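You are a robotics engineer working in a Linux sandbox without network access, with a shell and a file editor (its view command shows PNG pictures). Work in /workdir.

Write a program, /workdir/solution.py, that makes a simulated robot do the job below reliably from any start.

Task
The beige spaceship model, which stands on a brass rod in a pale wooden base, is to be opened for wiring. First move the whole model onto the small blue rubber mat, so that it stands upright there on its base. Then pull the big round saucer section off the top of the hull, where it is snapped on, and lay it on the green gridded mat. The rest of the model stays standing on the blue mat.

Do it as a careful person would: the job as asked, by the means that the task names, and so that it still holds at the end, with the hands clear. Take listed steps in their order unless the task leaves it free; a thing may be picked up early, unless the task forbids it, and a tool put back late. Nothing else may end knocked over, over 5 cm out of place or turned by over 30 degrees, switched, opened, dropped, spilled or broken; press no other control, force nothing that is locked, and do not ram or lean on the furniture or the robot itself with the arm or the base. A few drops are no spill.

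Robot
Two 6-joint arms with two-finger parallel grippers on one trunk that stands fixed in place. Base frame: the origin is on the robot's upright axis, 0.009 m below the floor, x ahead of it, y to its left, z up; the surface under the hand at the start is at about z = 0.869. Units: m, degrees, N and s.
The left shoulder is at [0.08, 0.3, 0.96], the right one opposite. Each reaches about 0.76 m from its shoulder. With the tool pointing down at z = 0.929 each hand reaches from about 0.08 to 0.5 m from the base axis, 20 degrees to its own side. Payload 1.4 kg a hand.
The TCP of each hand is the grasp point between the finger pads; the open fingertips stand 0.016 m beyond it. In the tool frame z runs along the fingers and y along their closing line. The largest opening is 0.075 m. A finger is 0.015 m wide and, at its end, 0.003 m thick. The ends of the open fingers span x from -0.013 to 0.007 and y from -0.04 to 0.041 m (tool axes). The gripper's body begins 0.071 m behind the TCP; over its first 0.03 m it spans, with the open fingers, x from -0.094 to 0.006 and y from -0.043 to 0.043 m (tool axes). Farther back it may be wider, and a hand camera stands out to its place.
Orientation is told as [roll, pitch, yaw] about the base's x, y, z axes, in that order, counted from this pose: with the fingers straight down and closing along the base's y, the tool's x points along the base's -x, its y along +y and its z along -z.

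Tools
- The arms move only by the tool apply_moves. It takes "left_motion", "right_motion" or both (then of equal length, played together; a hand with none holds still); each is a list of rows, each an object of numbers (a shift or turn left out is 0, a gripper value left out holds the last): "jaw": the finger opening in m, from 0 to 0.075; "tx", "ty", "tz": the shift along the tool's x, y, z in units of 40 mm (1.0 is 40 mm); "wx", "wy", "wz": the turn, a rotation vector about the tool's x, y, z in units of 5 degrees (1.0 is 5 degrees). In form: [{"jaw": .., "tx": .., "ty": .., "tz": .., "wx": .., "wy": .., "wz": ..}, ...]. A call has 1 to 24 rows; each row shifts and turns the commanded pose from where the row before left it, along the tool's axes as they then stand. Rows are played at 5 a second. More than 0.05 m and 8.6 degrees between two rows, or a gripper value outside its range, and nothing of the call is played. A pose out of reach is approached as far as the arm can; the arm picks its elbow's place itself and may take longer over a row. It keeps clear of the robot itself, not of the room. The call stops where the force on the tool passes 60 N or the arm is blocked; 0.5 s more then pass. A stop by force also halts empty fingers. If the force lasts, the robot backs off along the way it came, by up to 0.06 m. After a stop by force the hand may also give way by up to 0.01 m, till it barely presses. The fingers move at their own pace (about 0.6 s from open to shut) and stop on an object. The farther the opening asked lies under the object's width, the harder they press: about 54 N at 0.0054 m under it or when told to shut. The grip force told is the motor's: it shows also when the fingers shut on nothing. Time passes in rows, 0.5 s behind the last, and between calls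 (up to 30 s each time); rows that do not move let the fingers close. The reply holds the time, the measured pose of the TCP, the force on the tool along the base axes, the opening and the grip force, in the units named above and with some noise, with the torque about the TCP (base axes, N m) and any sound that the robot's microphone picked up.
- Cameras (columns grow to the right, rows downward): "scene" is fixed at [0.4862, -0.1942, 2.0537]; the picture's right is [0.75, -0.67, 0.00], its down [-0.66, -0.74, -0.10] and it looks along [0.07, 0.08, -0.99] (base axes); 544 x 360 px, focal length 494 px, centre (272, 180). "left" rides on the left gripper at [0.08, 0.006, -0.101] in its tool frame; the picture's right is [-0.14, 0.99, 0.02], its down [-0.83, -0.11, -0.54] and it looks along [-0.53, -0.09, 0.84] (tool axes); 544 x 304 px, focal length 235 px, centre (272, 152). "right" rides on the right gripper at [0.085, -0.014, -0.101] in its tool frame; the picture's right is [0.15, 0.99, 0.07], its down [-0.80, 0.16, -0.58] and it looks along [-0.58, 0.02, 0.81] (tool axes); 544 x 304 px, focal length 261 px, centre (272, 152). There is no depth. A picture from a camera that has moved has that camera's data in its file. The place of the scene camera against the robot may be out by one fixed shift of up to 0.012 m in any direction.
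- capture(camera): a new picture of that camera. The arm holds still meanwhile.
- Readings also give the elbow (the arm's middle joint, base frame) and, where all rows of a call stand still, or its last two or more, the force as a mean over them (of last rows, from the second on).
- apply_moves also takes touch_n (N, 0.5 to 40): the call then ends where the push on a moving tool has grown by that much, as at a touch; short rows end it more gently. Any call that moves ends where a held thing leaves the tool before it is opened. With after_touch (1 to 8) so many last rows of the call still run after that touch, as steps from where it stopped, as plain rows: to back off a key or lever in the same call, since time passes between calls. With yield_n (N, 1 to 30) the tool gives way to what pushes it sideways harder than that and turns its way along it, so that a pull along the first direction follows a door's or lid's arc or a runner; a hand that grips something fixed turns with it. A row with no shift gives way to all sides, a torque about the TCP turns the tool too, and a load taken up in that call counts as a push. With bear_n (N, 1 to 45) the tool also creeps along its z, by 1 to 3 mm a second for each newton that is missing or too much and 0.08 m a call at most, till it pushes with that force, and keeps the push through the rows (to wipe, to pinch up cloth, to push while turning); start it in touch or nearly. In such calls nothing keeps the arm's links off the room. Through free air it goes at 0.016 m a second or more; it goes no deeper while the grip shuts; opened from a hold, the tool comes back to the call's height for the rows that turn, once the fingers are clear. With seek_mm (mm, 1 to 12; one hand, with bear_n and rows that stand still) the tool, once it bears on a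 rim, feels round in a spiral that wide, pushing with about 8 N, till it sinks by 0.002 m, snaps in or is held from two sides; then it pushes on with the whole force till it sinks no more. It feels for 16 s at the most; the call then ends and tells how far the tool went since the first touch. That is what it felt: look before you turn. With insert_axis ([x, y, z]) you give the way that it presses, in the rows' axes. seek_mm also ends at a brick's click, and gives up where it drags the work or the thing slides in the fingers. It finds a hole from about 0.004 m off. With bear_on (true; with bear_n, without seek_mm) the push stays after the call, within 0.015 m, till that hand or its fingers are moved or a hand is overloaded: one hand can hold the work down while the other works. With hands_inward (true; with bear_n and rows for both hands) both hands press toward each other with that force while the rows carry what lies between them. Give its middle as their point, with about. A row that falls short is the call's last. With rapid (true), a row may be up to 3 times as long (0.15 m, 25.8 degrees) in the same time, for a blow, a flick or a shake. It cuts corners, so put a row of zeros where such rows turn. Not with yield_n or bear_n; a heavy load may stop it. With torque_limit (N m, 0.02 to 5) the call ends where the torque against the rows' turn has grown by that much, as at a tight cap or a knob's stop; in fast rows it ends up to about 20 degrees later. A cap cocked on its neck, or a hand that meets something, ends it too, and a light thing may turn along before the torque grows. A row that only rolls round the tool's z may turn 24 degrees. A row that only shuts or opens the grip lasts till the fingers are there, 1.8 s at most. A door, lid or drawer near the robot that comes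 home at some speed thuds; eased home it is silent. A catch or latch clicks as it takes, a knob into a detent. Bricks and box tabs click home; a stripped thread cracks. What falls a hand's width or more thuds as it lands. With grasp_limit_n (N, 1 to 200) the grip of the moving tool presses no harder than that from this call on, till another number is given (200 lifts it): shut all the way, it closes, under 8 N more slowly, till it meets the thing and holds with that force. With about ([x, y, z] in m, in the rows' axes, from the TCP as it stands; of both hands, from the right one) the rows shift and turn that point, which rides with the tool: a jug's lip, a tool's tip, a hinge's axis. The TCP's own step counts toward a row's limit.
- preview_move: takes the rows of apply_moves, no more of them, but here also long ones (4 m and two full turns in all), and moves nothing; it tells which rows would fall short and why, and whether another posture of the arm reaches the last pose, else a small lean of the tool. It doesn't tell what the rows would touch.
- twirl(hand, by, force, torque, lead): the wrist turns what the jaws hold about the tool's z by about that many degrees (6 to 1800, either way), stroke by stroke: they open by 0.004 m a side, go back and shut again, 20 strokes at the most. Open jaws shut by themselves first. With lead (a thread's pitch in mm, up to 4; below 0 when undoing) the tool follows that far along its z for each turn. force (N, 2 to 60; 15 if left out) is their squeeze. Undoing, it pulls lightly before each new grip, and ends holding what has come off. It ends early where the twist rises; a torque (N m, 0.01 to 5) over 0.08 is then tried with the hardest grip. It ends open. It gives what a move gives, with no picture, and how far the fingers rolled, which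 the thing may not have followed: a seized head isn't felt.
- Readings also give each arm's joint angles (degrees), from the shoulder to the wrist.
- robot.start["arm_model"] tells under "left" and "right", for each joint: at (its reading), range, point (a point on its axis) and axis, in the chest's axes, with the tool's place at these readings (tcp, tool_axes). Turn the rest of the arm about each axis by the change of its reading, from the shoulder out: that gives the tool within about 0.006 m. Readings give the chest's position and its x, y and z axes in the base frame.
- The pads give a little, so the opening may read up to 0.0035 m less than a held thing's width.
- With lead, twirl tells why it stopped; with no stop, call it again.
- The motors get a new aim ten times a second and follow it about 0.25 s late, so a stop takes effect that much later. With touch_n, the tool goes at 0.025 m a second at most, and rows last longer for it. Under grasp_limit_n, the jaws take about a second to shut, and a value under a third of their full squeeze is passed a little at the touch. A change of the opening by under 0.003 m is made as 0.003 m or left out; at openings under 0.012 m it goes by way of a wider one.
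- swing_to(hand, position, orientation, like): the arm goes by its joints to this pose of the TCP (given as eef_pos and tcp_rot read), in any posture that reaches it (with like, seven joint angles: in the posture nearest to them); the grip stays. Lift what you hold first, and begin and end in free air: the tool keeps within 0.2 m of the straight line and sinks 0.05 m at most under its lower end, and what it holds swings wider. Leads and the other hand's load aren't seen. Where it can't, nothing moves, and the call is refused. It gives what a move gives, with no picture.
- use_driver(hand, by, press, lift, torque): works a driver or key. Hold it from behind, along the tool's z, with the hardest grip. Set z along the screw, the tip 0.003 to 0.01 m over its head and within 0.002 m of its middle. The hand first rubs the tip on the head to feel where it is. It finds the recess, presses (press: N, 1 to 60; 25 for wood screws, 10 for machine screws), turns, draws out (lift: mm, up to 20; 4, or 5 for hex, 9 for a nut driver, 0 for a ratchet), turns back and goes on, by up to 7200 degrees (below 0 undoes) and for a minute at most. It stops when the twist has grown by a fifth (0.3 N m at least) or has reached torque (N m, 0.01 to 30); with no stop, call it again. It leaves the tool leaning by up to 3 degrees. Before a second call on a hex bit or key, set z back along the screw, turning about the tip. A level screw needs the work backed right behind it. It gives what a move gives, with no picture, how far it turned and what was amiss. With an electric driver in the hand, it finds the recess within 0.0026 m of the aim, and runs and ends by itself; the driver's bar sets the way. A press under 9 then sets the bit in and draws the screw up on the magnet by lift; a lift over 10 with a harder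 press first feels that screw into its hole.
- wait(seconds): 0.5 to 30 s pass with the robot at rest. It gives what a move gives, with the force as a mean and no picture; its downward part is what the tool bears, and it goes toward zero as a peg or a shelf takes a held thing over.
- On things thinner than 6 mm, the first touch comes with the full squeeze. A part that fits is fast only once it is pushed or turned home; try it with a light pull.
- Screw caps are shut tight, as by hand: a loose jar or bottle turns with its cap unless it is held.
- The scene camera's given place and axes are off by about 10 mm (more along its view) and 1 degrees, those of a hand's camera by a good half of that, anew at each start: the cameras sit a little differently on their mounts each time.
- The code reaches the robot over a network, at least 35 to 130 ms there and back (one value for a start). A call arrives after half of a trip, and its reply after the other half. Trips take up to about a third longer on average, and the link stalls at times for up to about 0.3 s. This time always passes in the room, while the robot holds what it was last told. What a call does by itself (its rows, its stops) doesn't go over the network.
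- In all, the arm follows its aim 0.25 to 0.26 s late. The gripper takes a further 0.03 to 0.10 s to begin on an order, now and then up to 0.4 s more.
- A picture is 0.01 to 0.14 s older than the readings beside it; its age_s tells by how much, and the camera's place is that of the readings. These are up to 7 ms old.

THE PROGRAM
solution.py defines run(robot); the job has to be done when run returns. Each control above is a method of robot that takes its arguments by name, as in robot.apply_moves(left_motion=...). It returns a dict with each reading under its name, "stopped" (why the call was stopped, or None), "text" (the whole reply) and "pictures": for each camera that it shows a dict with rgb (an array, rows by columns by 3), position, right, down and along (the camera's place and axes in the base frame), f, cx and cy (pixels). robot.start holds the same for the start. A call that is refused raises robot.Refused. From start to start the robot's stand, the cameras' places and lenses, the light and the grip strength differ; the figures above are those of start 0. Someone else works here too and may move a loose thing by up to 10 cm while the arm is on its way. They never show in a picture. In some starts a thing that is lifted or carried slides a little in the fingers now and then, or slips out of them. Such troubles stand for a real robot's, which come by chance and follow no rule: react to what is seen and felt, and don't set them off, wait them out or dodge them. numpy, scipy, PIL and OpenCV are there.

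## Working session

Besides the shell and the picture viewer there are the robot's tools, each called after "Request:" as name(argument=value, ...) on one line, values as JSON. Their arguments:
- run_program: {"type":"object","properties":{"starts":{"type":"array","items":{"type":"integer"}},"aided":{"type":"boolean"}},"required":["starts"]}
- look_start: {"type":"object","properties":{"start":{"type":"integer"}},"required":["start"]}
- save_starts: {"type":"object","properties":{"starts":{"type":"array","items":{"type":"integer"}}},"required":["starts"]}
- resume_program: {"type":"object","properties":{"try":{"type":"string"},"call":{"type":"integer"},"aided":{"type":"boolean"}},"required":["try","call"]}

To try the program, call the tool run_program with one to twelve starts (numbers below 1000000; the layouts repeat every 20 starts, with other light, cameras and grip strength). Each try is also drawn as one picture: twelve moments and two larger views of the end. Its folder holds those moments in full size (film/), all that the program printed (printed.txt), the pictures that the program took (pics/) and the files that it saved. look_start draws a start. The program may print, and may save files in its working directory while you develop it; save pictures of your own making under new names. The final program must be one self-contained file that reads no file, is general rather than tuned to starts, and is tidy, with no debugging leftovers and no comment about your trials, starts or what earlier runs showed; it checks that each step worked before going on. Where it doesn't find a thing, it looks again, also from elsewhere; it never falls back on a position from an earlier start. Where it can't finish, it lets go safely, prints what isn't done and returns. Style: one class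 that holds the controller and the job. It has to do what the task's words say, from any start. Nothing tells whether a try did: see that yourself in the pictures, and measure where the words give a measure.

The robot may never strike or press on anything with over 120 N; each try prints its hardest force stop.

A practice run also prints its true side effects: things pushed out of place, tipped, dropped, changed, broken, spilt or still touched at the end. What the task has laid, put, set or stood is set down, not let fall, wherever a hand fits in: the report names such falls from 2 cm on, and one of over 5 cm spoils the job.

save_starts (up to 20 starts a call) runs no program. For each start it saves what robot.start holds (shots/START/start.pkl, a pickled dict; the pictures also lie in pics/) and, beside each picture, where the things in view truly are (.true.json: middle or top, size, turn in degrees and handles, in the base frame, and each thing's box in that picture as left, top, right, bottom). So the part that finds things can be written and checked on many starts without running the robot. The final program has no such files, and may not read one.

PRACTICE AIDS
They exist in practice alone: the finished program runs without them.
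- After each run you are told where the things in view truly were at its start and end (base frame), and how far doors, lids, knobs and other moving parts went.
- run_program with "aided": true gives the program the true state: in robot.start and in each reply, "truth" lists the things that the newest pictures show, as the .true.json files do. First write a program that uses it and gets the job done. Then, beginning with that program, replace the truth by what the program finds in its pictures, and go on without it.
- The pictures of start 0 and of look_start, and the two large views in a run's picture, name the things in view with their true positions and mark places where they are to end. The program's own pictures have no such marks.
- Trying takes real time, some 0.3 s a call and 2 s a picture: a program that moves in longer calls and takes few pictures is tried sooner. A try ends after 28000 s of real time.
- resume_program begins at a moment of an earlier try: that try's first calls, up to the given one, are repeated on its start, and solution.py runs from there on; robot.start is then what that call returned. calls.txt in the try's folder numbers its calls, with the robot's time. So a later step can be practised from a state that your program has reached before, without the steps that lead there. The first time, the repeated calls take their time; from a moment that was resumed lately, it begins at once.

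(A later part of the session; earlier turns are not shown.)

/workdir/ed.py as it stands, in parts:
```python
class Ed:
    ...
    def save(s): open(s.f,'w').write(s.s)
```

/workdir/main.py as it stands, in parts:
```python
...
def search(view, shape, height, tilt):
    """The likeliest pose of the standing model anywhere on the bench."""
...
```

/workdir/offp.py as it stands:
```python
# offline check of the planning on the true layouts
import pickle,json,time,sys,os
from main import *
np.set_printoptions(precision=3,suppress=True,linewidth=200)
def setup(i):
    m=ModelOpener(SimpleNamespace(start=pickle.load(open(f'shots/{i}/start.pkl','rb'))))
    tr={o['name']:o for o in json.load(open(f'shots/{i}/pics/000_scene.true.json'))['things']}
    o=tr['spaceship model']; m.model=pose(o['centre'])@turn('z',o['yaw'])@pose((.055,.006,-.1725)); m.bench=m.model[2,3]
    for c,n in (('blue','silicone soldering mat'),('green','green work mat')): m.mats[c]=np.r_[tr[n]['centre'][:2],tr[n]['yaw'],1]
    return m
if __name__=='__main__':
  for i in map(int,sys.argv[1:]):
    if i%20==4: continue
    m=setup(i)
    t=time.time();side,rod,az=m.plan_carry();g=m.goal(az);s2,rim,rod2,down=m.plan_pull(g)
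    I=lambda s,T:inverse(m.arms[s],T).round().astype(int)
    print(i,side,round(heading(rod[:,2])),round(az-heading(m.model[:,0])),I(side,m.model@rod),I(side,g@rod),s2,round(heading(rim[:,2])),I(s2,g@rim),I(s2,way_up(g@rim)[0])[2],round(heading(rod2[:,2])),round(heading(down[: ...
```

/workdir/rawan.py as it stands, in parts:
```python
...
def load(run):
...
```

Request:
run_program(starts=[55507,51102,59915,108,237,12111,19818,3202,70,61016], aided=true)

```text
start 55507: the program ran to its end; ended at 196 s after 128 calls; force stops 0; side effects: none; picture: runs/046_start55507/film.png
truly, at the start (base frame, m): spaceship model middle [0.749, -0.131, 1.028], turned -86.0 degrees; soldering mat top [0.521, -0.02, 0.859], turned -80.0 degrees; green work mat middle [0.477, -0.394, 0.857], turned -86.0 degrees; soft dusting brush middle [0.587, 0.397, 0.859], turned -116.0 degrees; red paint brush middle [0.669, 0.411, 0.859], turned -92.0 degrees; silicone soldering mat middle [0.521, -0.02, 0.858], turned -86.0 degrees; wiring note middle [0.743, -0.367, 0.856], its own corners [[0.637, -0.311, 0.856], [0.649, -0.44, 0.856], [0.848, -0.423, 0.856], [0.837, -0.293, 0.856]], 100% lying open; sanding block middle [0.608, 0.597, 0.87], turned -86.0 degrees; ribbed paint test plate middle [0.763, 0.441, 0.858], turned -128.0 degrees; black lead middle [0.725, -0.521, 0.859]; red lead middle [0.729, -0.531, 0.859]; hull cover middle [0.718, 0.595, 0.86], turned -86.0 degrees; long crocodile clip middle [0.763, -0.563, 0.858], turned -96.0 degrees; wooden stirring stick middle [0.84, 0.374, 0.856], turned -21.0 degrees
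truly, at the end (base frame, m): spaceship model middle [0.497, 0.004, 1.033], turned -46.0 degrees; saucer section middle [0.476, -0.401, 0.881], turned -75.0 degrees; green work mat middle [0.477, -0.394, 0.857], turned -86.0 degrees
truly, parts that move: clamp lever turns from 0 (shut) to 42 (open) degrees: -0 at the start, -0 to -0 on the way, -0 at the end; red rocker switch turns from -12 (shut) to 12 (open) degrees: -12 at the start, -12 to -12 on the way, -12 at the end; heat dial turns from 0 (shut) to 270 (open) degrees: 0 at the start, 0 to 0 on the way, 0 at the end
Done.
time 195.8

start 51102: the program ran to its end; ended at 148 s after 89 calls; force stops 0; side effects: none; picture: runs/046_start51102/film.png
truly, at the start (base frame, m): spaceship model middle [0.736, 0.116, 1.029], turned -89.0 degrees; soldering mat top [0.513, 0.239, 0.859], turned -83.0 degrees; silicone soldering mat middle [0.513, 0.239, 0.858], turned -89.0 degrees; green work mat middle [0.449, -0.133, 0.858], turned -89.0 degrees; black lead middle [0.689, -0.276, 0.859]; red lead middle [0.691, -0.289, 0.859]; long crocodile clip middle [0.693, -0.301, 0.858], turned -142.0 degrees; wiring note middle [0.717, -0.119, 0.856], its own corners [[0.615, -0.057, 0.856], [0.619, -0.187, 0.856], [0.819, -0.18, 0.856], [0.814, -0.051, 0.856]], 100% lying open; blue led board middle [0.631, -0.595, 0.861], turned -64.0 degrees; red clip lead middle [0.786, -0.239, 0.857]; soft dusting brush middle [0.624, 0.635, 0.86], turned -113.0 degrees; soldering iron cord middle [0.843, -0.286, 0.895]
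truly, at the end (base frame, m): spaceship model middle [0.552, 0.217, 1.034], turned -74.0 degrees; soldering mat top [0.512, 0.24, 0.859], turned -83.0 degrees; fine yellow wire middle [0.538, 0.297, 1.116]; strip of masking tape middle [0.533, 0.321, 1.209], turned -74.0 degrees; blue led board middle [0.631, -0.595, 0.861], turned -64.0 degrees; soft dusting brush middle [0.624, 0.635, 0.86], turned -113.0 degrees; silicone soldering mat middle [0.512, 0.24, 0.858], turned -89.0 degrees; red led board middle [0.61, -0.74, 0.861], turned -89.0 degrees; fine enamelled wire middle [0.532, 0.195, 1.039]
truly, parts that move: heat dial turns from 0 (shut) to 270 (open) degrees: 0 at the start, 0 to 0 on the way, 0 at the end; fine current knob turns from 0 (shut) to 300 (open) degrees: 0 at the start, 0 to 0 on the way, 0 at the end; current knob turns from 0 (shut) to 300 (open) degrees: 150 at the start, 150 to 150 on the way, 150 at the end; fine voltage knob turns from 0 (shut) to 300 (open) degrees: 0 at the start, 0 to 0 on the way, 0 at the end; voltage knob turns from 0 (shut) to 300 (open) degrees: 0 at the start, 0 to 0 on the way, 0 at the end; red rocker switch turns from -12 (shut) to 12 (open) degrees: -12 at the start, -12 to -12 on the way, -12 at the end; power button slides from 0 (shut) to 4 (open) mm: -0 at the start, -0 to -0 on the way, -0 at the end; clamp lever turns from 0 (shut) to 42 (open) degrees: -0 at the start, -0 to -0 on the way, -0 at the end
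Stopped: no hand can carry the model to the blue mat
Not done: the model is not seen standing on the blue mat; the saucer is still on the hull; the saucer is not seen lying on the green mat
time 147.7

start 59915: the program ran to its end; ended at 217 s after 139 calls; force stops 0; side effects: none; picture: runs/046_start59915/film.png
truly, at the start (base frame, m): spaceship model middle [0.735, -0.141, 1.03], turned -87.0 degrees; soldering mat top [0.507, -0.028, 0.86], turned -81.0 degrees; green work mat middle [0.459, -0.401, 0.859], turned -87.0 degrees; soft dusting brush middle [0.572, 0.395, 0.861], turned -64.0 degrees; red paint brush middle [0.598, 0.421, 0.861], turned -63.0 degrees; silicone soldering mat middle [0.507, -0.028, 0.859], turned -87.0 degrees; wiring note middle [0.726, -0.376, 0.857], its own corners [[0.621, -0.319, 0.857], [0.631, -0.449, 0.857], [0.831, -0.434, 0.857], [0.821, -0.304, 0.857]], 100% lying open; sanding block middle [0.601, 0.589, 0.872], turned -87.0 degrees; black lead middle [0.707, -0.53, 0.861]; red lead middle [0.71, -0.541, 0.861]; wooden stirring stick middle [0.791, 0.306, 0.858], turned -72.0 degrees; ribbed paint test plate middle [0.761, 0.478, 0.86], turned -84.0 degrees; hull cover middle [0.711, 0.585, 0.862], turned -87.0 degrees; long crocodile clip middle [0.723, -0.592, 0.86], turned -118.0 degrees; red clip lead middle [0.787, -0.503, 0.861]; long clip jaw middle [0.717, -0.603, 0.864], turned to -0.0 degrees (shut 0.0, open 22.0)
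truly, at the end (base frame, m): spaceship model middle [0.478, -0.005, 1.034], turned -48.0 degrees; saucer section middle [0.457, -0.416, 0.883], turned -76.0 degrees; green work mat middle [0.459, -0.401, 0.859], turned -87.0 degrees; sanding block middle [0.601, 0.589, 0.872], turned -87.0 degrees; soft dusting brush middle [0.572, 0.395, 0.861], turned -64.0 degrees; red paint brush middle [0.598, 0.421, 0.861], turned -63.0 degrees
truly, parts that move: long clip jaw turns from 0 (shut) to 22 (open) degrees: -0 at the start, -0 to -0 on the way, -0 at the end; clamp lever turns from 0 (shut) to 42 (open) degrees: -0 at the start, -0 to -0 on the way, -0 at the end; voltage knob turns from 0 (shut) to 300 (open) degrees: 0 at the start, 0 to 0 on the way, 0 at the end; current knob turns from 0 (shut) to 300 (open) degrees: 150 at the start, 150 to 150 on the way, 150 at the end
Done.
time 217.4

start 108: the program ran to its end; ended at 285 s after 189 calls; force stops 0; side effects: none; picture: runs/046_start108/film.png
truly, at the start (base frame, m): spaceship model middle [0.731, -0.108, 1.038], turned -92.0 degrees; soldering mat top [0.515, 0.027, 0.868], turned -86.0 degrees; green work mat middle [0.431, -0.34, 0.867], turned -92.0 degrees; silicone soldering mat middle [0.515, 0.027, 0.867], turned -92.0 degrees; wiring note middle [0.699, -0.341, 0.865], its own corners [[0.6, -0.274, 0.865], [0.598, -0.404, 0.865], [0.798, -0.408, 0.865], [0.8, -0.278, 0.865]], 100% lying open; black lead middle [0.665, -0.493, 0.868]; red lead middle [0.671, -0.5, 0.868]
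truly, at the end (base frame, m): spaceship model middle [0.494, 0.054, 1.042], turned -53.0 degrees; saucer section middle [0.433, -0.347, 0.891], turned -66.0 degrees; green work mat middle [0.431, -0.34, 0.867], turned -92.0 degrees
truly, parts that move: clamp lever turns from 0 (shut) to 42 (open) degrees: -0 at the start, -0 to -0 on the way, -0 at the end; fine current knob turns from 0 (shut) to 300 (open) degrees: 0 at the start, 0 to 0 on the way, 0 at the end; current knob turns from 0 (shut) to 300 (open) degrees: 150 at the start, 150 to 150 on the way, 150 at the end; fine voltage knob turns from 0 (shut) to 300 (open) degrees: 0 at the start, 0 to 0 on the way, 0 at the end; voltage knob turns from 0 (shut) to 300 (open) degrees: 0 at the start, 0 to 0 on the way, 0 at the end
Done.
time 284.9

start 237: the program ran to its end; ended at 207 s after 125 calls; force stops 0; side effects: none; picture: runs/046_start237/film.png
truly, at the start (base frame, m): spaceship model middle [0.745, -0.131, 1.031], turned -96.0 degrees; soldering mat top [0.54, 0.02, 0.861], turned -90.0 degrees; green work mat middle [0.429, -0.34, 0.86], turned -96.0 degrees; wiring note middle [0.696, -0.361, 0.858], its own corners [[0.603, -0.287, 0.858], [0.59, -0.416, 0.858], [0.79, -0.435, 0.858], [0.802, -0.306, 0.858]], 100% lying open; silicone soldering mat middle [0.54, 0.02, 0.861], turned -96.0 degrees; black lead middle [0.651, -0.509, 0.862]; red lead middle [0.657, -0.517, 0.862]; soft dusting brush middle [0.676, 0.502, 0.862], turned -88.0 degrees; red clip lead middle [0.723, -0.464, 0.86]; long crocodile clip middle [0.679, -0.544, 0.86], turned -80.0 degrees; red paint brush middle [0.759, 0.421, 0.862], turned -110.0 degrees
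truly, at the end (base frame, m): spaceship model middle [0.521, 0.049, 1.036], turned -56.0 degrees; saucer section middle [0.435, -0.347, 0.884], turned -66.0 degrees; green work mat middle [0.429, -0.34, 0.86], turned -96.0 degrees; black lead middle [0.651, -0.509, 0.862]; red lead middle [0.657, -0.517, 0.862]; barrel plug middle [0.607, -0.733, 0.864], turned -161.0 degrees
truly, parts that move: clamp lever turns from 0 (shut) to 42 (open) degrees: -0 at the start, -0 to -0 on the way, -0 at the end; fine current knob turns from 0 (shut) to 300 (open) degrees: 0 at the start, 0 to 0 on the way, 0 at the end; current knob turns from 0 (shut) to 300 (open) degrees: 150 at the start, 150 to 150 on the way, 150 at the end; fine voltage knob turns from 0 (shut) to 300 (open) degrees: 0 at the start, 0 to 0 on the way, 0 at the end; voltage knob turns from 0 (shut) to 300 (open) degrees: 0 at the start, 0 to 0 on the way, 0 at the end
Done.
time 207.2

start 12111: the program ran to its end; ended at 262 s after 164 calls; force stops 0; side effects: none; picture: runs/046_start12111/film.png
truly, at the start (base frame, m): spaceship model middle [0.752, -0.1, 1.025], turned -96.0 degrees; soldering mat top [0.546, 0.049, 0.855], turned -90.0 degrees; green work mat middle [0.437, -0.311, 0.854], turned -96.0 degrees; silicone soldering mat middle [0.546, 0.049, 0.854], turned -96.0 degrees; soft dusting brush middle [0.659, 0.45, 0.856], turned -61.0 degrees; wiring note middle [0.704, -0.331, 0.852], its own corners [[0.61, -0.257, 0.852], [0.598, -0.387, 0.852], [0.797, -0.405, 0.852], [0.809, -0.275, 0.852]], 100% lying open; black lead middle [0.665, -0.474, 0.855]; red lead middle [0.667, -0.488, 0.855]; long crocodile clip middle [0.71, -0.514, 0.855],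 turned -53.0 degrees; red paint brush middle [0.738, 0.447, 0.856], turned -44.0 degrees; red clip lead middle [0.745, -0.448, 0.853]
truly, at the end (base frame, m): spaceship model middle [0.519, 0.074, 1.029], turned -52.0 degrees; saucer section middle [0.437, -0.322, 0.878], turned -63.0 degrees; green work mat middle [0.437, -0.311, 0.854], turned -96.0 degrees; blue led board middle [0.477, -0.829, 0.857], turned -106.0 degrees; strip of masking tape middle [0.456, 0.168, 1.2], turned -52.0 degrees; fine yellow wire middle [0.472, 0.145, 1.108]; barrel plug middle [0.616, -0.704, 0.858], turned -162.0 degrees
truly, parts that move: clamp lever turns from 0 (shut) to 42 (open) degrees: -0 at the start, -0 to -0 on the way, -0 at the end; fine current knob turns from 0 (shut) to 300 (open) degrees: 0 at the start, 0 to 0 on the way, 0 at the end; current knob turns from 0 (shut) to 300 (open) degrees: 150 at the start, 150 to 150 on the way, 150 at the end; fine voltage knob turns from 0 (shut) to 300 (open) degrees: 0 at the start, 0 to 0 on the way, 0 at the end; voltage knob turns from 0 (shut) to 300 (open) degrees: 0 at the start, 0 to 0 on the way, 0 at the end
Done.
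time 262.2

start 19818: the program ran to its end; ended at 211 s after 127 calls; force stops 0; side effects: none; picture: runs/046_start19818/film.png
truly, at the start (base frame, m): spaceship model middle [0.756, -0.095, 1.027], turned -95.0 degrees; soldering mat top [0.547, 0.05, 0.857], turned -89.0 degrees; green work mat middle [0.447, -0.313, 0.856], turned -95.0 degrees; silicone soldering mat middle [0.547, 0.05, 0.856], turned -95.0 degrees; soft dusting brush middle [0.651, 0.478, 0.858], turned -150.0 degrees; wiring note middle [0.714, -0.327, 0.854], its own corners [[0.619, -0.255, 0.854], [0.61, -0.385, 0.854], [0.81, -0.398, 0.854], [0.818, -0.268, 0.854]], 100% lying open; black lead middle [0.671, -0.482, 0.858]; red lead middle [0.675, -0.487, 0.858]; red clip lead middle [0.739, -0.415, 0.856]; red paint brush middle [0.771, 0.482, 0.858], turned -103.0 degrees
truly, at the end (base frame, m): spaceship model middle [0.522, 0.074, 1.031], turned -59.0 degrees; saucer section middle [0.449, -0.322, 0.88], turned -62.0 degrees; green work mat middle [0.447, -0.313, 0.856], turned -95.0 degrees; soft dusting brush middle [0.651, 0.478, 0.858], turned -150.0 degrees; black lead middle [0.671, -0.482, 0.858]; strip of masking tape middle [0.47, 0.175, 1.202], turned -59.0 degrees; fine yellow wire middle [0.484, 0.15, 1.11]; barrel plug middle [0.636, -0.702, 0.86], turned -160.0 degrees; red lead middle [0.675, -0.487, 0.858]; blue led board middle [0.527, -0.839, 0.859], turned -119.0 degrees
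truly, parts that move: fine current knob turns from 0 (shut) to 300 (open) degrees: 0 at the start, 0 to 0 on the way, 0 at the end; current knob turns from 0 (shut) to 300 (open) degrees: 150 at the start, 150 to 150 on the way, 150 at the end; fine voltage knob turns from 0 (shut) to 300 (open) degrees: 0 at the start, 0 to 0 on the way, 0 at the end; voltage knob turns from 0 (shut) to 300 (open) degrees: 0 at the start, 0 to 0 on the way, 0 at the end; clamp lever turns from 0 (shut) to 42 (open) degrees: -0 at the start, -0 to -0 on the way, -0 at the end
Done.
time 211.2

start 3202: the program ran to its end; ended at 216 s after 133 calls; force stops 0; side effects: none; picture: runs/046_start3202/film.png
truly, at the start (base frame, m): spaceship model middle [0.736, 0.116, 1.029], turned -89.0 degrees; soldering mat top [0.513, 0.239, 0.859], turned -83.0 degrees; silicone soldering mat middle [0.513, 0.239, 0.858], turned -89.0 degrees; green work mat middle [0.449, -0.133, 0.858], turned -89.0 degrees; black lead middle [0.689, -0.276, 0.859]; red lead middle [0.692, -0.289, 0.859]; barrel plug middle [0.677, -0.5, 0.862], turned -152.0 degrees; wiring note middle [0.717, -0.119, 0.856], its own corners [[0.615, -0.057, 0.856], [0.619, -0.187, 0.856], [0.819, -0.18, 0.856], [0.814, -0.051, 0.856]], 100% lying open; blue led board middle [0.631, -0.595, 0.861], turned -64.0 degrees; soft dusting brush middle [0.624, 0.635, 0.86], turned -113.0 degrees; soldering iron cord middle [0.843, -0.286, 0.895]
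truly, at the end (base frame, m): spaceship model middle [0.495, 0.263, 1.034], turned -49.0 degrees; fine yellow wire middle [0.444, 0.331, 1.112]; strip of masking tape middle [0.426, 0.353, 1.204], turned -49.0 degrees; fine enamelled wire middle [0.485, 0.235, 1.038]; soft dusting brush middle [0.624, 0.635, 0.86], turned -113.0 degrees; blue led board middle [0.631, -0.595, 0.861], turned -64.0 degrees; silicone soldering mat middle [0.513, 0.239, 0.858], turned -89.0 degrees
truly, parts that move: fine current knob turns from 0 (shut) to 300 (open) degrees: 0 at the start, 0 to 0 on the way, 0 at the end; current knob turns from 0 (shut) to 300 (open) degrees: 150 at the start, 150 to 150 on the way, 150 at the end; fine voltage knob turns from 0 (shut) to 300 (open) degrees: 0 at the start, 0 to 0 on the way, 0 at the end; voltage knob turns from 0 (shut) to 300 (open) degrees: 0 at the start, 0 to 0 on the way, 0 at the end; clamp lever turns from 0 (shut) to 42 (open) degrees: -0 at the start, -0 to -0 on the way, -0 at the end
Done.
time 215.8

start 70: the program ran to its end; ended at 245 s after 166 calls; force stops 0; side effects: none; picture: runs/046_start70/film.png
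truly, at the start (base frame, m): spaceship model middle [0.718, -0.039, 1.028], turned -88.0 degrees; soldering mat top [0.494, 0.082, 0.858], turned -82.0 degrees; green work mat middle [0.434, -0.29, 0.857], turned -88.0 degrees; silicone soldering mat middle [0.494, 0.082, 0.858], turned -88.0 degrees; soft dusting brush middle [0.555, 0.521, 0.859], turned -52.0 degrees; wiring note middle [0.701, -0.273, 0.856], its own corners [[0.598, -0.213, 0.856], [0.604, -0.343, 0.856], [0.804, -0.334, 0.856], [0.798, -0.204, 0.856]], 100% lying open; black lead middle [0.677, -0.427, 0.859]; red lead middle [0.68, -0.437, 0.859]; red paint brush middle [0.648, 0.563, 0.859], turned -96.0 degrees; red clip lead middle [0.774, -0.366, 0.859]; ribbed paint test plate middle [0.733, 0.531, 0.858], turned -81.0 degrees; sanding block middle [0.606, 0.695, 0.87], turned -88.0 degrees
truly, at the end (base frame, m): spaceship model middle [0.466, 0.103, 1.033], turned -48.0 degrees; saucer section middle [0.447, -0.3, 0.881], turned -56.0 degrees; green work mat middle [0.434, -0.29, 0.857], turned -88.0 degrees; soft dusting brush middle [0.555, 0.521, 0.859], turned -52.0 degrees; strip of masking tape middle [0.395, 0.191, 1.203], turned -48.0 degrees; sanding block middle [0.606, 0.695, 0.87], turned -88.0 degrees; blue led board middle [0.558, -0.81, 0.86], turned -74.0 degrees; red paint brush middle [0.648, 0.563, 0.859], turned -96.0 degrees
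truly, parts that move: clamp lever turns from 0 (shut) to 42 (open) degrees: -0 at the start, -0 to -0 on the way, -0 at the end; fine current knob turns from 0 (shut) to 300 (open) degrees: 0 at the start, 0 to 0 on the way, 0 at the end; current knob turns from 0 (shut) to 300 (open) degrees: 150 at the start, 150 to 150 on the way, 150 at the end; fine voltage knob turns from 0 (shut) to 300 (open) degrees: 0 at the start, 0 to 0 on the way, 0 at the end; voltage knob turns from 0 (shut) to 300 (open) degrees: 0 at the start, 0 to 0 on the way, 0 at the end
Done.
time 244.8

start 61016: the program ran to its end; ended at 201 s after 127 calls; force stops 0; side effects: none; picture: runs/046_start61016/film.png
truly, at the start (base frame, m): spaceship model middle [0.743, -0.084, 1.037], turned -94.0 degrees; soldering mat top [0.533, 0.059, 0.868], turned -88.0 degrees; green work mat middle [0.435, -0.305, 0.866], turned -94.0 degrees; silicone soldering mat middle [0.533, 0.059, 0.867], turned -94.0 degrees; soft dusting brush middle [0.66, 0.529, 0.868], turned -73.0 degrees; red paint brush middle [0.737, 0.495, 0.868], turned -94.0 degrees; wiring note middle [0.703, -0.316, 0.865], its own corners [[0.607, -0.246, 0.865], [0.599, -0.375, 0.865], [0.799, -0.387, 0.865], [0.806, -0.257, 0.865]], 100% lying open; black lead middle [0.663, -0.466, 0.868]; red lead middle [0.663, -0.48, 0.868]; ribbed paint test plate middle [0.815, 0.462, 0.867], turned -107.0 degrees
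truly, at the end (base frame, m): spaceship model middle [0.51, 0.084, 1.042], turned -55.0 degrees; saucer section middle [0.434, -0.313, 0.89], turned -62.0 degrees; green work mat middle [0.435, -0.305, 0.866], turned -94.0 degrees; blue led board middle [0.512, -0.804, 0.869], turned -141.0 degrees; barrel plug middle [0.627, -0.692, 0.87], turned -159.0 degrees; red lead middle [0.663, -0.48, 0.868]; black lead middle [0.663, -0.466, 0.868]; strip of masking tape middle [0.451, 0.181, 1.213], turned -55.0 degrees; soft dusting brush middle [0.66, 0.529, 0.868], turned -73.0 degrees
truly, parts that move: fine current knob turns from 0 (shut) to 300 (open) degrees: 0 at the start, 0 to 0 on the way, 0 at the end; current knob turns from 0 (shut) to 300 (open) degrees: 150 at the start, 150 to 150 on the way, 150 at the end; fine voltage knob turns from 0 (shut) to 300 (open) degrees: 0 at the start, 0 to 0 on the way, 0 at the end; voltage knob turns from 0 (shut) to 300 (open) degrees: 0 at the start, 0 to 0 on the way, 0 at the end; power button slides from 0 (shut) to 4 (open) mm: -0 at the start, -0 to -0 on the way, -0 at the end; clamp lever turns from 0 (shut) to 42 (open) degrees: -0 at the start, -0 to -0 on the way, -0 at the end
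Done.
time 200.9
```

```bash
cd /workdir && grep -n "carry left" runs/046_start51102/log.txt | head; awk 'NR>0' runs/046_start51102/log.txt | sed -n '/ carry left/,$p' | grep -vE "see_mat|TRUTH moved saucer|bear left|=park|=survey|settle" | grep -vE "^\[ *[0-9]+\] {5}fit|see_model" | cut -c1-215 | head -110
```

```text
77:[ 30]  carry left -48.481
[ 30]  carry left -48.481
[ 30]   lift left
[ 35]     TRUTH moved spaceship model [0.738, 0.116, 1.036] [0.736, 0.117, 1.053] yaw -89.0 tilt 2 [0.874, 1.232]
[ 35]    move left H[0.759 0.056 1.08 ]az-28 dip-0.2 0.006 6.500 -> True err[-0. -1.  5.][-0.1 -1.2  0.1] F[-8.6  2.6 -7.3] w0.0088 g42.4
[ 36]   =lift -> True 
[ 37]    fit T[0.743 0.067 0.873][ -1.4   0.9 -93.3] share 0.77 moved[ 1.  0. -6.][-0.4  2.1 -4.5] 
[ 37]    fit T[0.757 0.06  0.875][ -1.    0.4 -98.4] share 0.69 moved[ 10. -12.  18.][ 0.5  0.9 -9.7] 
[ 38]    fit T[0.743 0.066 0.875][ -0.6   1.3 -89.4] share 0.79 moved[-14.   2.  -0.][ 0.9 -0.4  9. ] vs true [ 4.  1. -3.] yaw -89.0 tilt 2 foot [0.872, 1.231]
[ 38]   track left H[0.009 0.012 0.205]az61 dip-0.5 -> H[0.006 0.012 0.209]az61 dip-1.7 T[0.743 0.066 0.875][ -0.6   1.3 -89.4] bench 0.8546 vs true [ 4.  1. -3.] yaw -89.0 tilt 2 foot [0.872, 1.231]
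[ 39]    TRUTH moved spaceship model [0.735, 0.116, 1.052] [0.692, 0.143, 1.053] yaw -83.0 tilt 2 [0.876, 1.231]
[ 39]   move left H[0.72  0.089 1.093]az-21 dip-1.7 0.012 -> True err[ 2. -3. -7.][ 0.6  0.9 -0.2] F[ 9.8 -3.3 -4.8] w0.0088 g41.8
[ 41]    fit T[0.708 0.099 0.884][  1.    0.7 -80.4] share 0.87 moved[-2.  4.  1.][ 0.4 -1.1  2. ] 
[ 41]    fit T[0.72  0.085 0.879][ -1.6  -1.4 -96.6] share 0.63 moved[18. -6. 22.][ -1.4   1.6 -14.2] 
[ 42]    fit T[0.708 0.095 0.884][  0.6   1.  -82.2] share 0.80 moved[ 2. -5. -0.][ 0.3  0.4 -1.9] vs true [ 4.  2. -1.] yaw -83.0 tilt 1 foot [0.881, 1.235]
[ 42]   track left H[0.006 0.012 0.209]az61 dip-1.7 -> H[0.005 0.013 0.207]az61 dip-1.3 T[0.708 0.095 0.884][  0.6   1.  -82.2] bench 0.8546 vs true [ 4.  2. -1.] yaw -83.0 tilt 1 foot [0.881, 1.235]
[ 43]    TRUTH moved spaceship model [0.69, 0.144, 1.058] [0.65, 0.171, 1.06] yaw -76.0 tilt 1 [0.885, 1.235]
[ 43]   move left H[0.687 0.12  1.092]az-15 dip-1.3 0.012 -> True err[-0. -0.  1.][ 0.4  0.1 -0.1] F[ 7.1 -1.7 -4.8] w0.0088 g41.9
[ 44]    fit T[0.671 0.126 0.884][  0.3   0.  -73.6] share 0.84 moved[-3.  5. -1.][-0.3 -0.4  2. ] 
[ 44]    fit T[0.669 0.123 0.884][ -1.8  -0.4 -80.7] share 0.71 moved[ 2.  3. 26.][-0.8  1.7 -5.2] 
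[ 45]    fit T[0.672 0.122 0.886][  0.    0.4 -75.7] share 0.81 moved[ 2. -6.  1.][ 0.3  0.4 -2.1] vs true [ 3.  2. -2.] yaw -76.0 tilt 1 foot [0.885, 1.235]
[ 45]   track left H[0.005 0.013 0.207]az61 dip-1.3 -> H[0.005 0.014 0.207]az61 dip-1.2 T[0.672 0.122 0.886][  0.    0.4 -75.7] bench 0.8546 vs true [ 3.  2. -2.] yaw -76.0 tilt 1 foot [0.885, 1.235]
[ 46]    TRUTH moved spaceship model [0.65, 0.171, 1.06] [0.608, 0.199, 1.062] yaw -69.0 tilt 0 [0.888, 1.235]
[ 46]   move left H[0.652 0.148 1.092]az-8 dip-1.2 0.012 -> True err[-1.  1.  3.][ 0.1 -0.1  0. ] F[ 5.9 -3.  -6.2] w0.0088 g42.3
[ 47]    fit T[0.635 0.153 0.888][  0.3  -0.1 -67.1] share 0.82 moved[-3.  5.  0.][-0.1 -0.2  1.7] 
[ 47]    fit T[0.634 0.149 0.887][ -1.6  -0.7 -73.9] share 0.70 moved[ 3.  5. 29.][-1.2  1.3 -5.1] 
[ 48]    fit T[0.636 0.152 0.887][  0.1   0.1 -68.6] share 0.80 moved[ 2. -2. -0.][ 0.1  0.2 -1.5] vs true [ 2.  2. -2.] yaw -69.0 tilt 0 foot [0.888, 1.235]
[ 48]   track left H[0.005 0.014 0.207]az61 dip-1.2 -> H[0.008 0.013 0.207]az61 dip-1.3 T[0.636 0.152 0.887][  0.1   0.1 -68.6] bench 0.8546 vs true [ 2.  2. -2.] yaw -69.0 tilt 0 foot [0.888, 1.235]
[ 49]    TRUTH moved spaceship model [0.608, 0.199, 1.062] [0.567, 0.225, 1.043] yaw -73.0 tilt 7 [0.855, 1.231]
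[ 49]   move left H[0.616 0.176 1.092]az-1 dip-1.3 0.012 -> True err[-0.  4. 34.][-1.6 -5.4  0.4] F[ 2.6 -1.5 -3.4] w0.0092 g49.2
[ 52]    fit T[0.582 0.175 0.922][ -4.1   1.  -63.5] share 0.44 moved[-4.  0.  4.][ 0.6  9.  -1.7] 
[ 52]    fit T[0.572 0.173 0.869][ -7.1   1.3 -73.4] share 0.80 moved[ 3. -3.  8.][ -1.5   7.1 -11.4] 
[ 53]    fit T[0.568 0.173 0.868][ -7.    1.1 -73. ] share 0.79 moved[-5.  1. -1.][-0.1 -0.2  0.3] vs true [ 1.  2. -2.] yaw -74.0 tilt 7 foot [0.854, 1.232]
[ 53]   track left H[0.008 0.013 0.207]az61 dip-1.3 -> H[0.005 0.015 0.259]az72 dip-13.3 T[0.568 0.173 0.868][ -7.    1.1 -73. ] bench 0.8546 vs true [ 1.  2. -2.] yaw -74.0 tilt 7 foot [0.854, 1.232]
[ 53]  =carry -> H[0.005 0.015 0.259]az72 dip-13.3 
[ 53]  set_down left H[0.005 0.015 0.259]az72 dip-13.3
[ 54]    TRUTH moved spaceship model [0.567, 0.224, 1.043] [0.548, 0.223, 1.034] yaw -74.0 tilt 0 [0.86, 1.207]
[ 54]   move left H[0.584 0.172 1.116]az-1 dip-13.3 0.004 0.000 -> True err[3. 2. 1.][ 0.3 -0.1  0.4] F[ 6.  -1.2  0.2] w0.0092 g49.1
[ 55]    fit T[0.572 0.176 0.86 ][ -0.5   0.6 -73.6] share 0.80 moved[ 4. -1.  1.][ 0.1  0.8 -0.9] 
[ 55]    fit T[0.572 0.176 0.86 ][ -0.6   0.6 -73.6] share 0.80 moved[7. 1. 2.][ 0.4  0.7 -0.6] 
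[ 56]    fit T[0.568 0.177 0.854][ -0.5   0.6 -73.2] share 0.81 moved[-4.  2. -6.][ 0.  -0.   0.4] vs true [ 1.  4. -7.] yaw -74.0 tilt 0 foot [0.86, 1.207]
[ 56]   track left H[0.005 0.015 0.259]az72 dip-13.3 -> H[0.006 0.014 0.264]az72 dip-14.0 T[0.568 0.177 0.854][ -0.5   0.6 -73.2] bench 0.8546 vs true [ 1.  4. -7.] yaw -74.0 tilt 0 foot [0.86, 1.207]
[ 56]  =set_down -> None 
[ 56]  let_go left H[0.008 0.01  0.202]az60 dip-0.0
[ 57]   set_jaw left 0.034 24 -> True err[3. 2. 1.][ 0.3 -0.1  0.4] F[ 1.  -0.3  0. ] w0.0342 g0.0
[ 58]   move left H[0.58  0.173 1.059]az-13 dip-0.0 0.008 -> True err[ 1. -2.  1.][ 0.1 -0.3  0.1] F[ 1.8 -0.6 -0.3] w0.0342 g0.0
[ 59]   move left H[0.463 0.2   1.059]az-13 dip-0.0 0.015 -> True err[ 2. -1.  3.][ 0.  -0.6  0. ] F[ 2.9 -0.2 -0.1] w0.0342 g0.1
[ 60]   set_jaw left 0.075 -> True err[ 1. -1.  1.][-0.1 -0.3  0.1] F[1.8 0.  0. ] w0.075 g0.0
[ 60]  =let_go -> None 
[ 60] =move_model -> None 
[ 60] survey (model,saucer,blue mat,green mat)
[ 61]   fit T[0.579 0.162 0.856][ -0.2   0.3 -74. ] share 0.72 moved[ 11. -15.  -1.][ 0.3  0.2 -0.9] vs true [ 7. -4. -5.] yaw -74.0 tilt 3 foot [0.852, 1.216]
[ 61]  park right
[ 61]  park left
[ 62]   travel left [-50. -45. 145.  10.  90.   0.] -> True err[-1. -1. -2.][ 0.1  0.4 -0.2] F[ 0.4 -1.6 -1.7] w0.075 g0.0
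[ 63]   fit T[0.579 0.162 0.856][ -0.2   0.3 -74.1] share 0.72 moved[ 11. -15.  -1.][ 0.3  0.2 -0.9] vs true [ 7. -4. -5.] yaw -74.0 tilt 3 foot [0.852, 1.216]
[ 64]  travel right [ -0. -40. 110.  80.  90.   0.] -> True err[ 2. -1. -3.][ 0.   0.1 -0.1] F[-0.2 -3.7 -5.2] w0.075 g0.0
[ 65]   fit T[0.554 0.191 0.861][ -1.8   3.8 -72.1] share 0.68 moved[-14.  13.   4.][3.1 2.9 1.1] 
[ 65] move_model
[ 65]  plan_carry -> (left,H[0.008 0.01  0.202]az60 dip-0.0,-52.118) 
[ 65]  park right (T[0.542 0.209 0.86 ][  0.    0.  -62.1],T[0.53  0.227 0.86 ][  0.    0.  -52.1])
[ 66]   travel right [-50. -45. 145.  10.  90.   0.] -> True err[1. 0. 1.][0.1 0.4 0.2] F[2.3 0.  2.2] w0.075 g0.0
[ 66]  take left H[0.008 0.01  0.202]az60 dip-0.0 rod
[ 66]   approach left H[0.008 0.01  0.202]az60 dip-0.0 0.034
[ 67]    travel left [ 16. -22. 150. -39.  95.  -1.] -> True err[-2. -0. -5.][0.  0.7 0.1] F[-3.4  0.7 -1.3] w0.075 g0.0
[ 69]    register left -> H[-0.076 -0.106  0.204]az60 dip-1.5 T[0.553 0.188 0.861][  0.    0.  -72.1] bench 0.8550 vs true [-21.  22.  -0.] yaw -74.0 tilt 3 foot [0.852, 1.216] dq[ 1.1  0.2  1.6 -0.9 -0.2  1. ] sh[-
[ 70]    set_jaw left 0.034 -> True err[-2. -1. -4.][0.2 0.6 0.1] F[-1.7  1.3 -1.7] w0.0341 g0.0
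[ 71]    move left H[0.448 0.209 1.063]az-12 dip-0.0 0.012 -> True err[-3.  0. -5.][0.1 0.7 0.1] F[-2.9  2.2 -0.3] w0.0341 g0.1
[ 74]    register left -> H[-0.062 -0.109  0.201]az61 dip-1.4 T[0.553 0.188 0.862][  0.    0.  -72.1] bench 0.8554 vs true [-22.  21.   0.] yaw -74.0 tilt 3 foot [0.852, 1.216] dq[ 1.1  0.1  2.  -1.6  0.1  1.3] sh[-
[ 75]    move left H[0.516 0.194 1.064]az-12 dip-0.0 0.012 -> True err[-1. -1.  2.][-0.3 -0.2 -0.3] F[-3.5  0.2 -0.3] w0.0341 g0.1
[ 77]    register left -> H[-0.02  -0.036  0.206]az60 dip-1.9 T[0.553 0.188 0.862][  0.    0.  -72.1] bench 0.8558 vs true [-22.  21.   0.] yaw -74.0 tilt 3 foot [0.852, 1.216] dq[ 1.1  0.1  2.1 -1.8  0.1  1.4] sh[-
[ 78]    move left H[0.564 0.184 1.064]az-12 dip-0.0 0.012 -> True err[-1. -2.  5.][-0.5 -1.1 -0.2] F[-4.4  1.2 -0.2] w0.0341 g0.0
[ 82]    move left H[0.447 0.209 1.064]az-12 dip-0.0 0.015 -> True err[ 5.  2. -0.][-0.   0.1  0. ] F[3.6 0.5 0.3] w0.0341 g0.0
[ 83]    set_jaw left 0.075 -> True err[ 5.  2. -1.][0.3 0.1 0. ] F[ 3.3  0.8 -0.7] w0.0747 g0.0
[ 83]   =approach -> False 
[ 83]  =take -> False 
[ 83] =move_model -> None 
[ 83] survey (model,saucer,blue mat,green mat)
[ 84]   fit T[0.577 0.16  0.858][ -0.2   0.3 -74.1] share 0.72 moved[ 0.  1. -1.][0.3 0.2 0. ] vs true [ 5. -7. -4.] yaw -74.0 tilt 3 foot [0.852, 1.216]
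[ 84]  park right
[ 84]  park left
[ 85]   travel left [-50. -45. 145.  10.  90.   0.] -> True err[ 0. -1.  2.][ 0.5  0.  -0.3] F[ 1.5 -1.   0.6] w0.0747 g0.1
[ 86]   fit T[0.578 0.159 0.858][ -0.1   0.3 -74.1] share 0.72 moved[ 0.  0. -1.][0.2 0.2 0. ] vs true [ 5. -7. -3.] yaw -74.0 tilt 3 foot [0.852, 1.216]
[ 87]  travel right [ -0. -40. 110.  80.  90.   0.] -> True err[ 1. -1. -2.][-0.   0.1 -0.5] F[-0.3  0.7 -5.1] w0.075 g0.1
[ 88]   fit T[0.554 0.19  0.862][ -1.6   3.7 -72.1] share 0.65 moved[-23.  31.   4.][3.1 2.6 2.1] 
[ 88]   search T[ 0.365 -0.176  0.862][ -0.5  -0.3 160.5] share 0.65
[ 88] move_model
[ 88] park right
[ 89]  travel right [-50. -45. 165. -20.  90.   0.] -> True err[ 1. -0.  1.][0.1 0.4 0.3] F[ 1.4 -1.1  1.5] w0.075 g0.0
[ 89] park left
```

```bash
cd /workdir && cat > tr.py <<'E'
import sys,glob,re,numpy as np
for f in sorted(glob.glob(f'runs/{sys.argv[1]}_*/log.txt')):
    L=open(f).read().split('\n'); out=[]; hs=[]
    for l in L:
        if ' fit ' in l and 'vs true' not in l: hs.append(float(re.search(r'share (\S+)',l)[1]))
        elif ' track ' in l:
            m=re.search(r'-> H\[(.*?)\]az(\S+) dip(\S+) T\[.*?\]\[(.*?)\].*tilt (\d+)',l)
            e=np.array(m[4].split(),float); h=np.array(m[1].split(),float)
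            out.append(f"{np.hypot(*e[:2]):.1f}/{m[5]}(s{max(hs[-2:])*100:.0f} z{h[2]*1000:.0f} d{float(m[3]):.0f})")
        elif re.search(r' let_go',l): out.append('|')
    print(f[14:-8],*out)
E
python3 tr.py 046
```

```text
108 3.2/3(s76 z256 d-5) 1.0/1(s82 z254 d-5) | 1.9/4(s77 z224 d-5) | 2.3/1(s72 z214 d-3) 1.7/2(s75 z205 d-1) 0.2/1(s73 z205 d-1) 0.4/1(s73 z205 d-1) 0.6/1(s73 z205 d-1) 1.5/1(s74 z208 d-0) 1.5/1(s74 z202 d-1) | |
12111 3.5/3(s71 z250 d-6) 0.6/1(s71 z250 d-5) | 4.4/1(s70 z206 d-5) 4.4/4(s76 z210 d-1) 0.2/0(s79 z210 d-1) 0.3/0(s80 z210 d-1) 0.4/0(s77 z210 d-1) 0.3/0(s76 z210 d-1) 0.6/0(s77 z212 d-1) 1.0/1(s75 z209 d-1) | |
19818 1.7/2(s72 z212 d-0) 0.8/0(s79 z212 d-1) 0.5/0(s77 z214 d-2) 1.4/1(s78 z214 d-0) 0.7/0(s79 z213 d-0) 0.5/1(s81 z218 d0) 0.5/1(s78 z217 d0) 0.8/2(s79 z213 d1) | |
237 1.8/2(s83 z206 d-0) 0.8/1(s82 z204 d-0) 0.4/0(s82 z205 d-0) 0.2/0(s82 z205 d-0) 0.2/0(s83 z206 d-0) 0.4/0(s83 z206 d-0) 0.5/0(s81 z207 d-0) 0.7/0(s81 z202 d-0) | |
3202 2.8/3(s75 z205 d-1) 1.2/0(s79 z207 d-2) 1.6/1(s71 z206 d-1) 1.3/0(s73 z206 d-2) 0.9/2(s71 z207 d-2) 1.4/1(s67 z206 d-0) 2.2/1(s75 z210 d-3) 0.4/2(s78 z210 d-2) 0.3/2(s77 z210 d-2) 1.4/1(s74 z209 d-3) | |
51102 1.4/2(s77 z209 d-2) 1.2/1(s87 z207 d-1) 0.4/1(s84 z207 d-1) 0.1/0(s82 z207 d-1) 7.1/7(s80 z259 d-13) 0.8/0(s80 z264 d-14) |
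55507 2.9/2(s71 z209 d-4) 1.4/4(s65 z215 d-2) 1.9/3(s63 z209 d-2) 1.7/2(s77 z208 d-2) 0.8/1(s80 z208 d-2) 0.6/1(s77 z207 d-3) 1.0/2(s80 z208 d-2) 1.8/1(s79 z204 d-3) | |
59915 1.5/1(s79 z200 d0) 0.8/1(s84 z199 d0) 0.5/1(s80 z200 d0) 0.6/1(s78 z198 d0) 0.6/1(s81 z199 d0) 0.4/1(s84 z198 d0) 0.5/1(s82 z199 d0) 0.9/1(s82 z196 d0) | |
61016 2.7/2(s77 z205 d-3) 3.4/3(s80 z205 d-0) 0.5/1(s77 z204 d-1) 0.2/1(s75 z206 d-0) 0.9/2(s74 z206 d-0) 0.9/1(s76 z205 d-0) 0.9/1(s71 z206 d-1) 1.4/0(s70 z203 d-1) | |
70 4.1/4(s80 z251 d-6) 0.9/1(s79 z252 d-5) | 3.5/1(s81 z202 d-3) 1.8/3(s63 z203 d-2) 2.2/2(s72 z202 d-0) 1.5/1(s75 z203 d0) 0.4/0(s76 z203 d-1) 0.4/0(s76 z203 d-1) 0.7/1(s75 z205 d-1) 0.1/1(s78 z205 d-1) | |
```

```bash
cd /workdir && ls runs/046_start51102/pics | head -20; cat runs/046_start51102/pics/009_scene.json | head -c 700; echo; grep -m1 -A40 "^#### 53 " runs/046_start51102/raw.txt | cut -c1-200 | head -30; cat shots/$(ls shots | head -1)/pics/000_scene.true.json | python3 -c "
import json,sys
t=json.load(sys.stdin); t=t['things'] if isinstance(t,dict) else t
for o in t:
    if any(w in o['name'] for w in ('spaceship','saucer','tape')): print(o)
"; nproc; cat offv.py | head -40
```

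```text
000_left.json
000_left.png
000_right.json
000_right.png
000_scene.json
000_scene.png
004_left.json
004_left.png
008_right.json
008_right.png
009_scene.json
009_scene.png
012_scene.json
012_scene.png
013_right.json
013_right.png
017_scene.json
017_scene.png
018_left.json
018_left.png
{"position": [0.3738, -0.1087, 1.9967], "right": [0.8631, -0.505, 0.0], "down": [-0.4862, -0.8309, -0.2707], "along": [0.1367, 0.2336, -0.9627], "f": 463.0, "cx": 272.0, "cy": 180.0, "age_s": 0.075}
#### 53 capture {'camera': 'scene'} 
taken
#### 54 apply_moves {'left_motion': [{'tx': 0.037, 'ty': 0.003, 'tz': -0.029, 'wx': -0.0, 'wy': -0.0, 'wz': 0.032}, {'tx': 0.017, 'ty': -0.001, 'tz': -0.053, 'wx': 0.004, 'wy': -0.072, 'wz': 0.027}, {
time: 85.4
left_eef_pos: [0.5788, 0.1699, 1.1166]
left_tcp_rot: [-174.3, -75.6, 174.8]
left_ft_force: [6.0, -1.2, 0.2]
left_torque: [0.01, 0.06, -0.06]
left_grip_width: 0.0092
left_grasp_force: 49.1
left_joint angles: [20.7, 12.5, 0.0, 119.5, -57.4, 110.7, -4.1]
left_elbow: [0.1321, 0.2731, 1.2181]
right_eef_pos: [0.2526, -0.5281, 1.0434]
right_tcp_rot: [-0.8, -70.5, -49.0]
right_ft_force: [1.9, -1.3, 1.5]
right_torque: [-0.02, 0.01, 0.04]
right_grip_width: 0.075
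right_grasp_force: 0.0
right_joint angles: [-49.8, -44.5, 0.0, 144.5, 9.5, 90.1, -0.3]
right_elbow: [-0.0471, -0.1739, 1.148]
left joints allow a turn about the tool's z of: [110.0, -120.0]
chest position: [0.0001, -0.0001, 0.96]
chest axes: [[1.0, 0.0, -0.0001], [0.0, 1.0, 0.0], [0.0001, 0.0, 1.0]]
#### 55 capture {'camera': 'left'} 
taken
#### 56 capture {'camera': 'scene'} 
taken
#### 57 apply_moves {'left_motion': [{'jaw': 0.034}, {'tx': 0.0}], 'grasp_limit_n': 24} 
time: 89.0
left_eef_pos: [0.5791, 0.1704, 1.1165]
{'name': 'spaceship model', 'centre': [0.744, -0.099, 1.041], 'size': [0.326, 0.237, 0.345], 'yaw': -90.0, 'tilt': 0, 'foot_top_z': [0.869, 1.214], 'box': [273, 22, 378, 199]}
2
from offp import *
from multiprocessing import Pool
def one(i):
    t=setup(i);S=t.robot.start
    m=ModelOpener(SimpleNamespace(start=S));p=S['pictures']['scene'];v=view_of(p,camera_pose(p))
    ok=m.see_model('scene',v)
    if not ok: return f'{i} NOMODEL'
    v=view_of(p,m.scene_fix@camera_pose(p));sh=support(v,WHOLE,m.model)[1];hs=support(v,HULL,m.model)[1]
    e=(m.model-t.model)[:3,3];out=[];bad=sh<.7 or hs<.6 or np.linalg.norm(e[:2])>.045 or abs(wrap(heading(m.model[:,0])-heading(t.model[:,0])))>3.5
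    for c in('blue','green'):
        if m.see_mat(c,'scene',v):
            d=np.linalg.norm(m.mats[c][:2]-t.mats[c][:2]-e[:2]);out.append(round(d*1000));bad|=d>.014
        else: out.append(None)
    for s in SIDES:
        p=S['pictures'][s];w=view_of(p,camera_pose(p));f=fit(w,FINGERS,m.read_tool(s),w.eye,.005,.15)[1];out.append(round(float(f),2));bad|=f<.6
    return f'{i} {sh:.2f} {hs:.2f} {(e*1000).round()} {out}' if bad or i==104 else f'{i}' +('b' if out[0] is None else '')+('g' if out[1] is None else '')
if __name__=='__main__':
  cv2.setNumThreads(1)
  with Pool(2) as P: print(' | '.join(P.map(one,[i for i in range(*map(int,sys.argv[1:])) if os.path.exists(f'shots/{i}')])))
```

```bash
cd /workdir && python3 - <<'E'
from PIL import Image
import glob
d='runs/046_start51102/'
n=[sorted(glob.glob(d+f'fit_{k:03d}_*'))[-1] for k in (53,63,65,88)]
W=Image.new('RGB',(816*2,540*2))
for i,x in enumerate(n):
    im=Image.open(x).convert('RGB'); W.paste(im.resize((816,im.height*3//4),Image.LANCZOS),(i%2*816,i//2*540))
W.save('/tmp/a.png')
E
```

```text
(no output)
```

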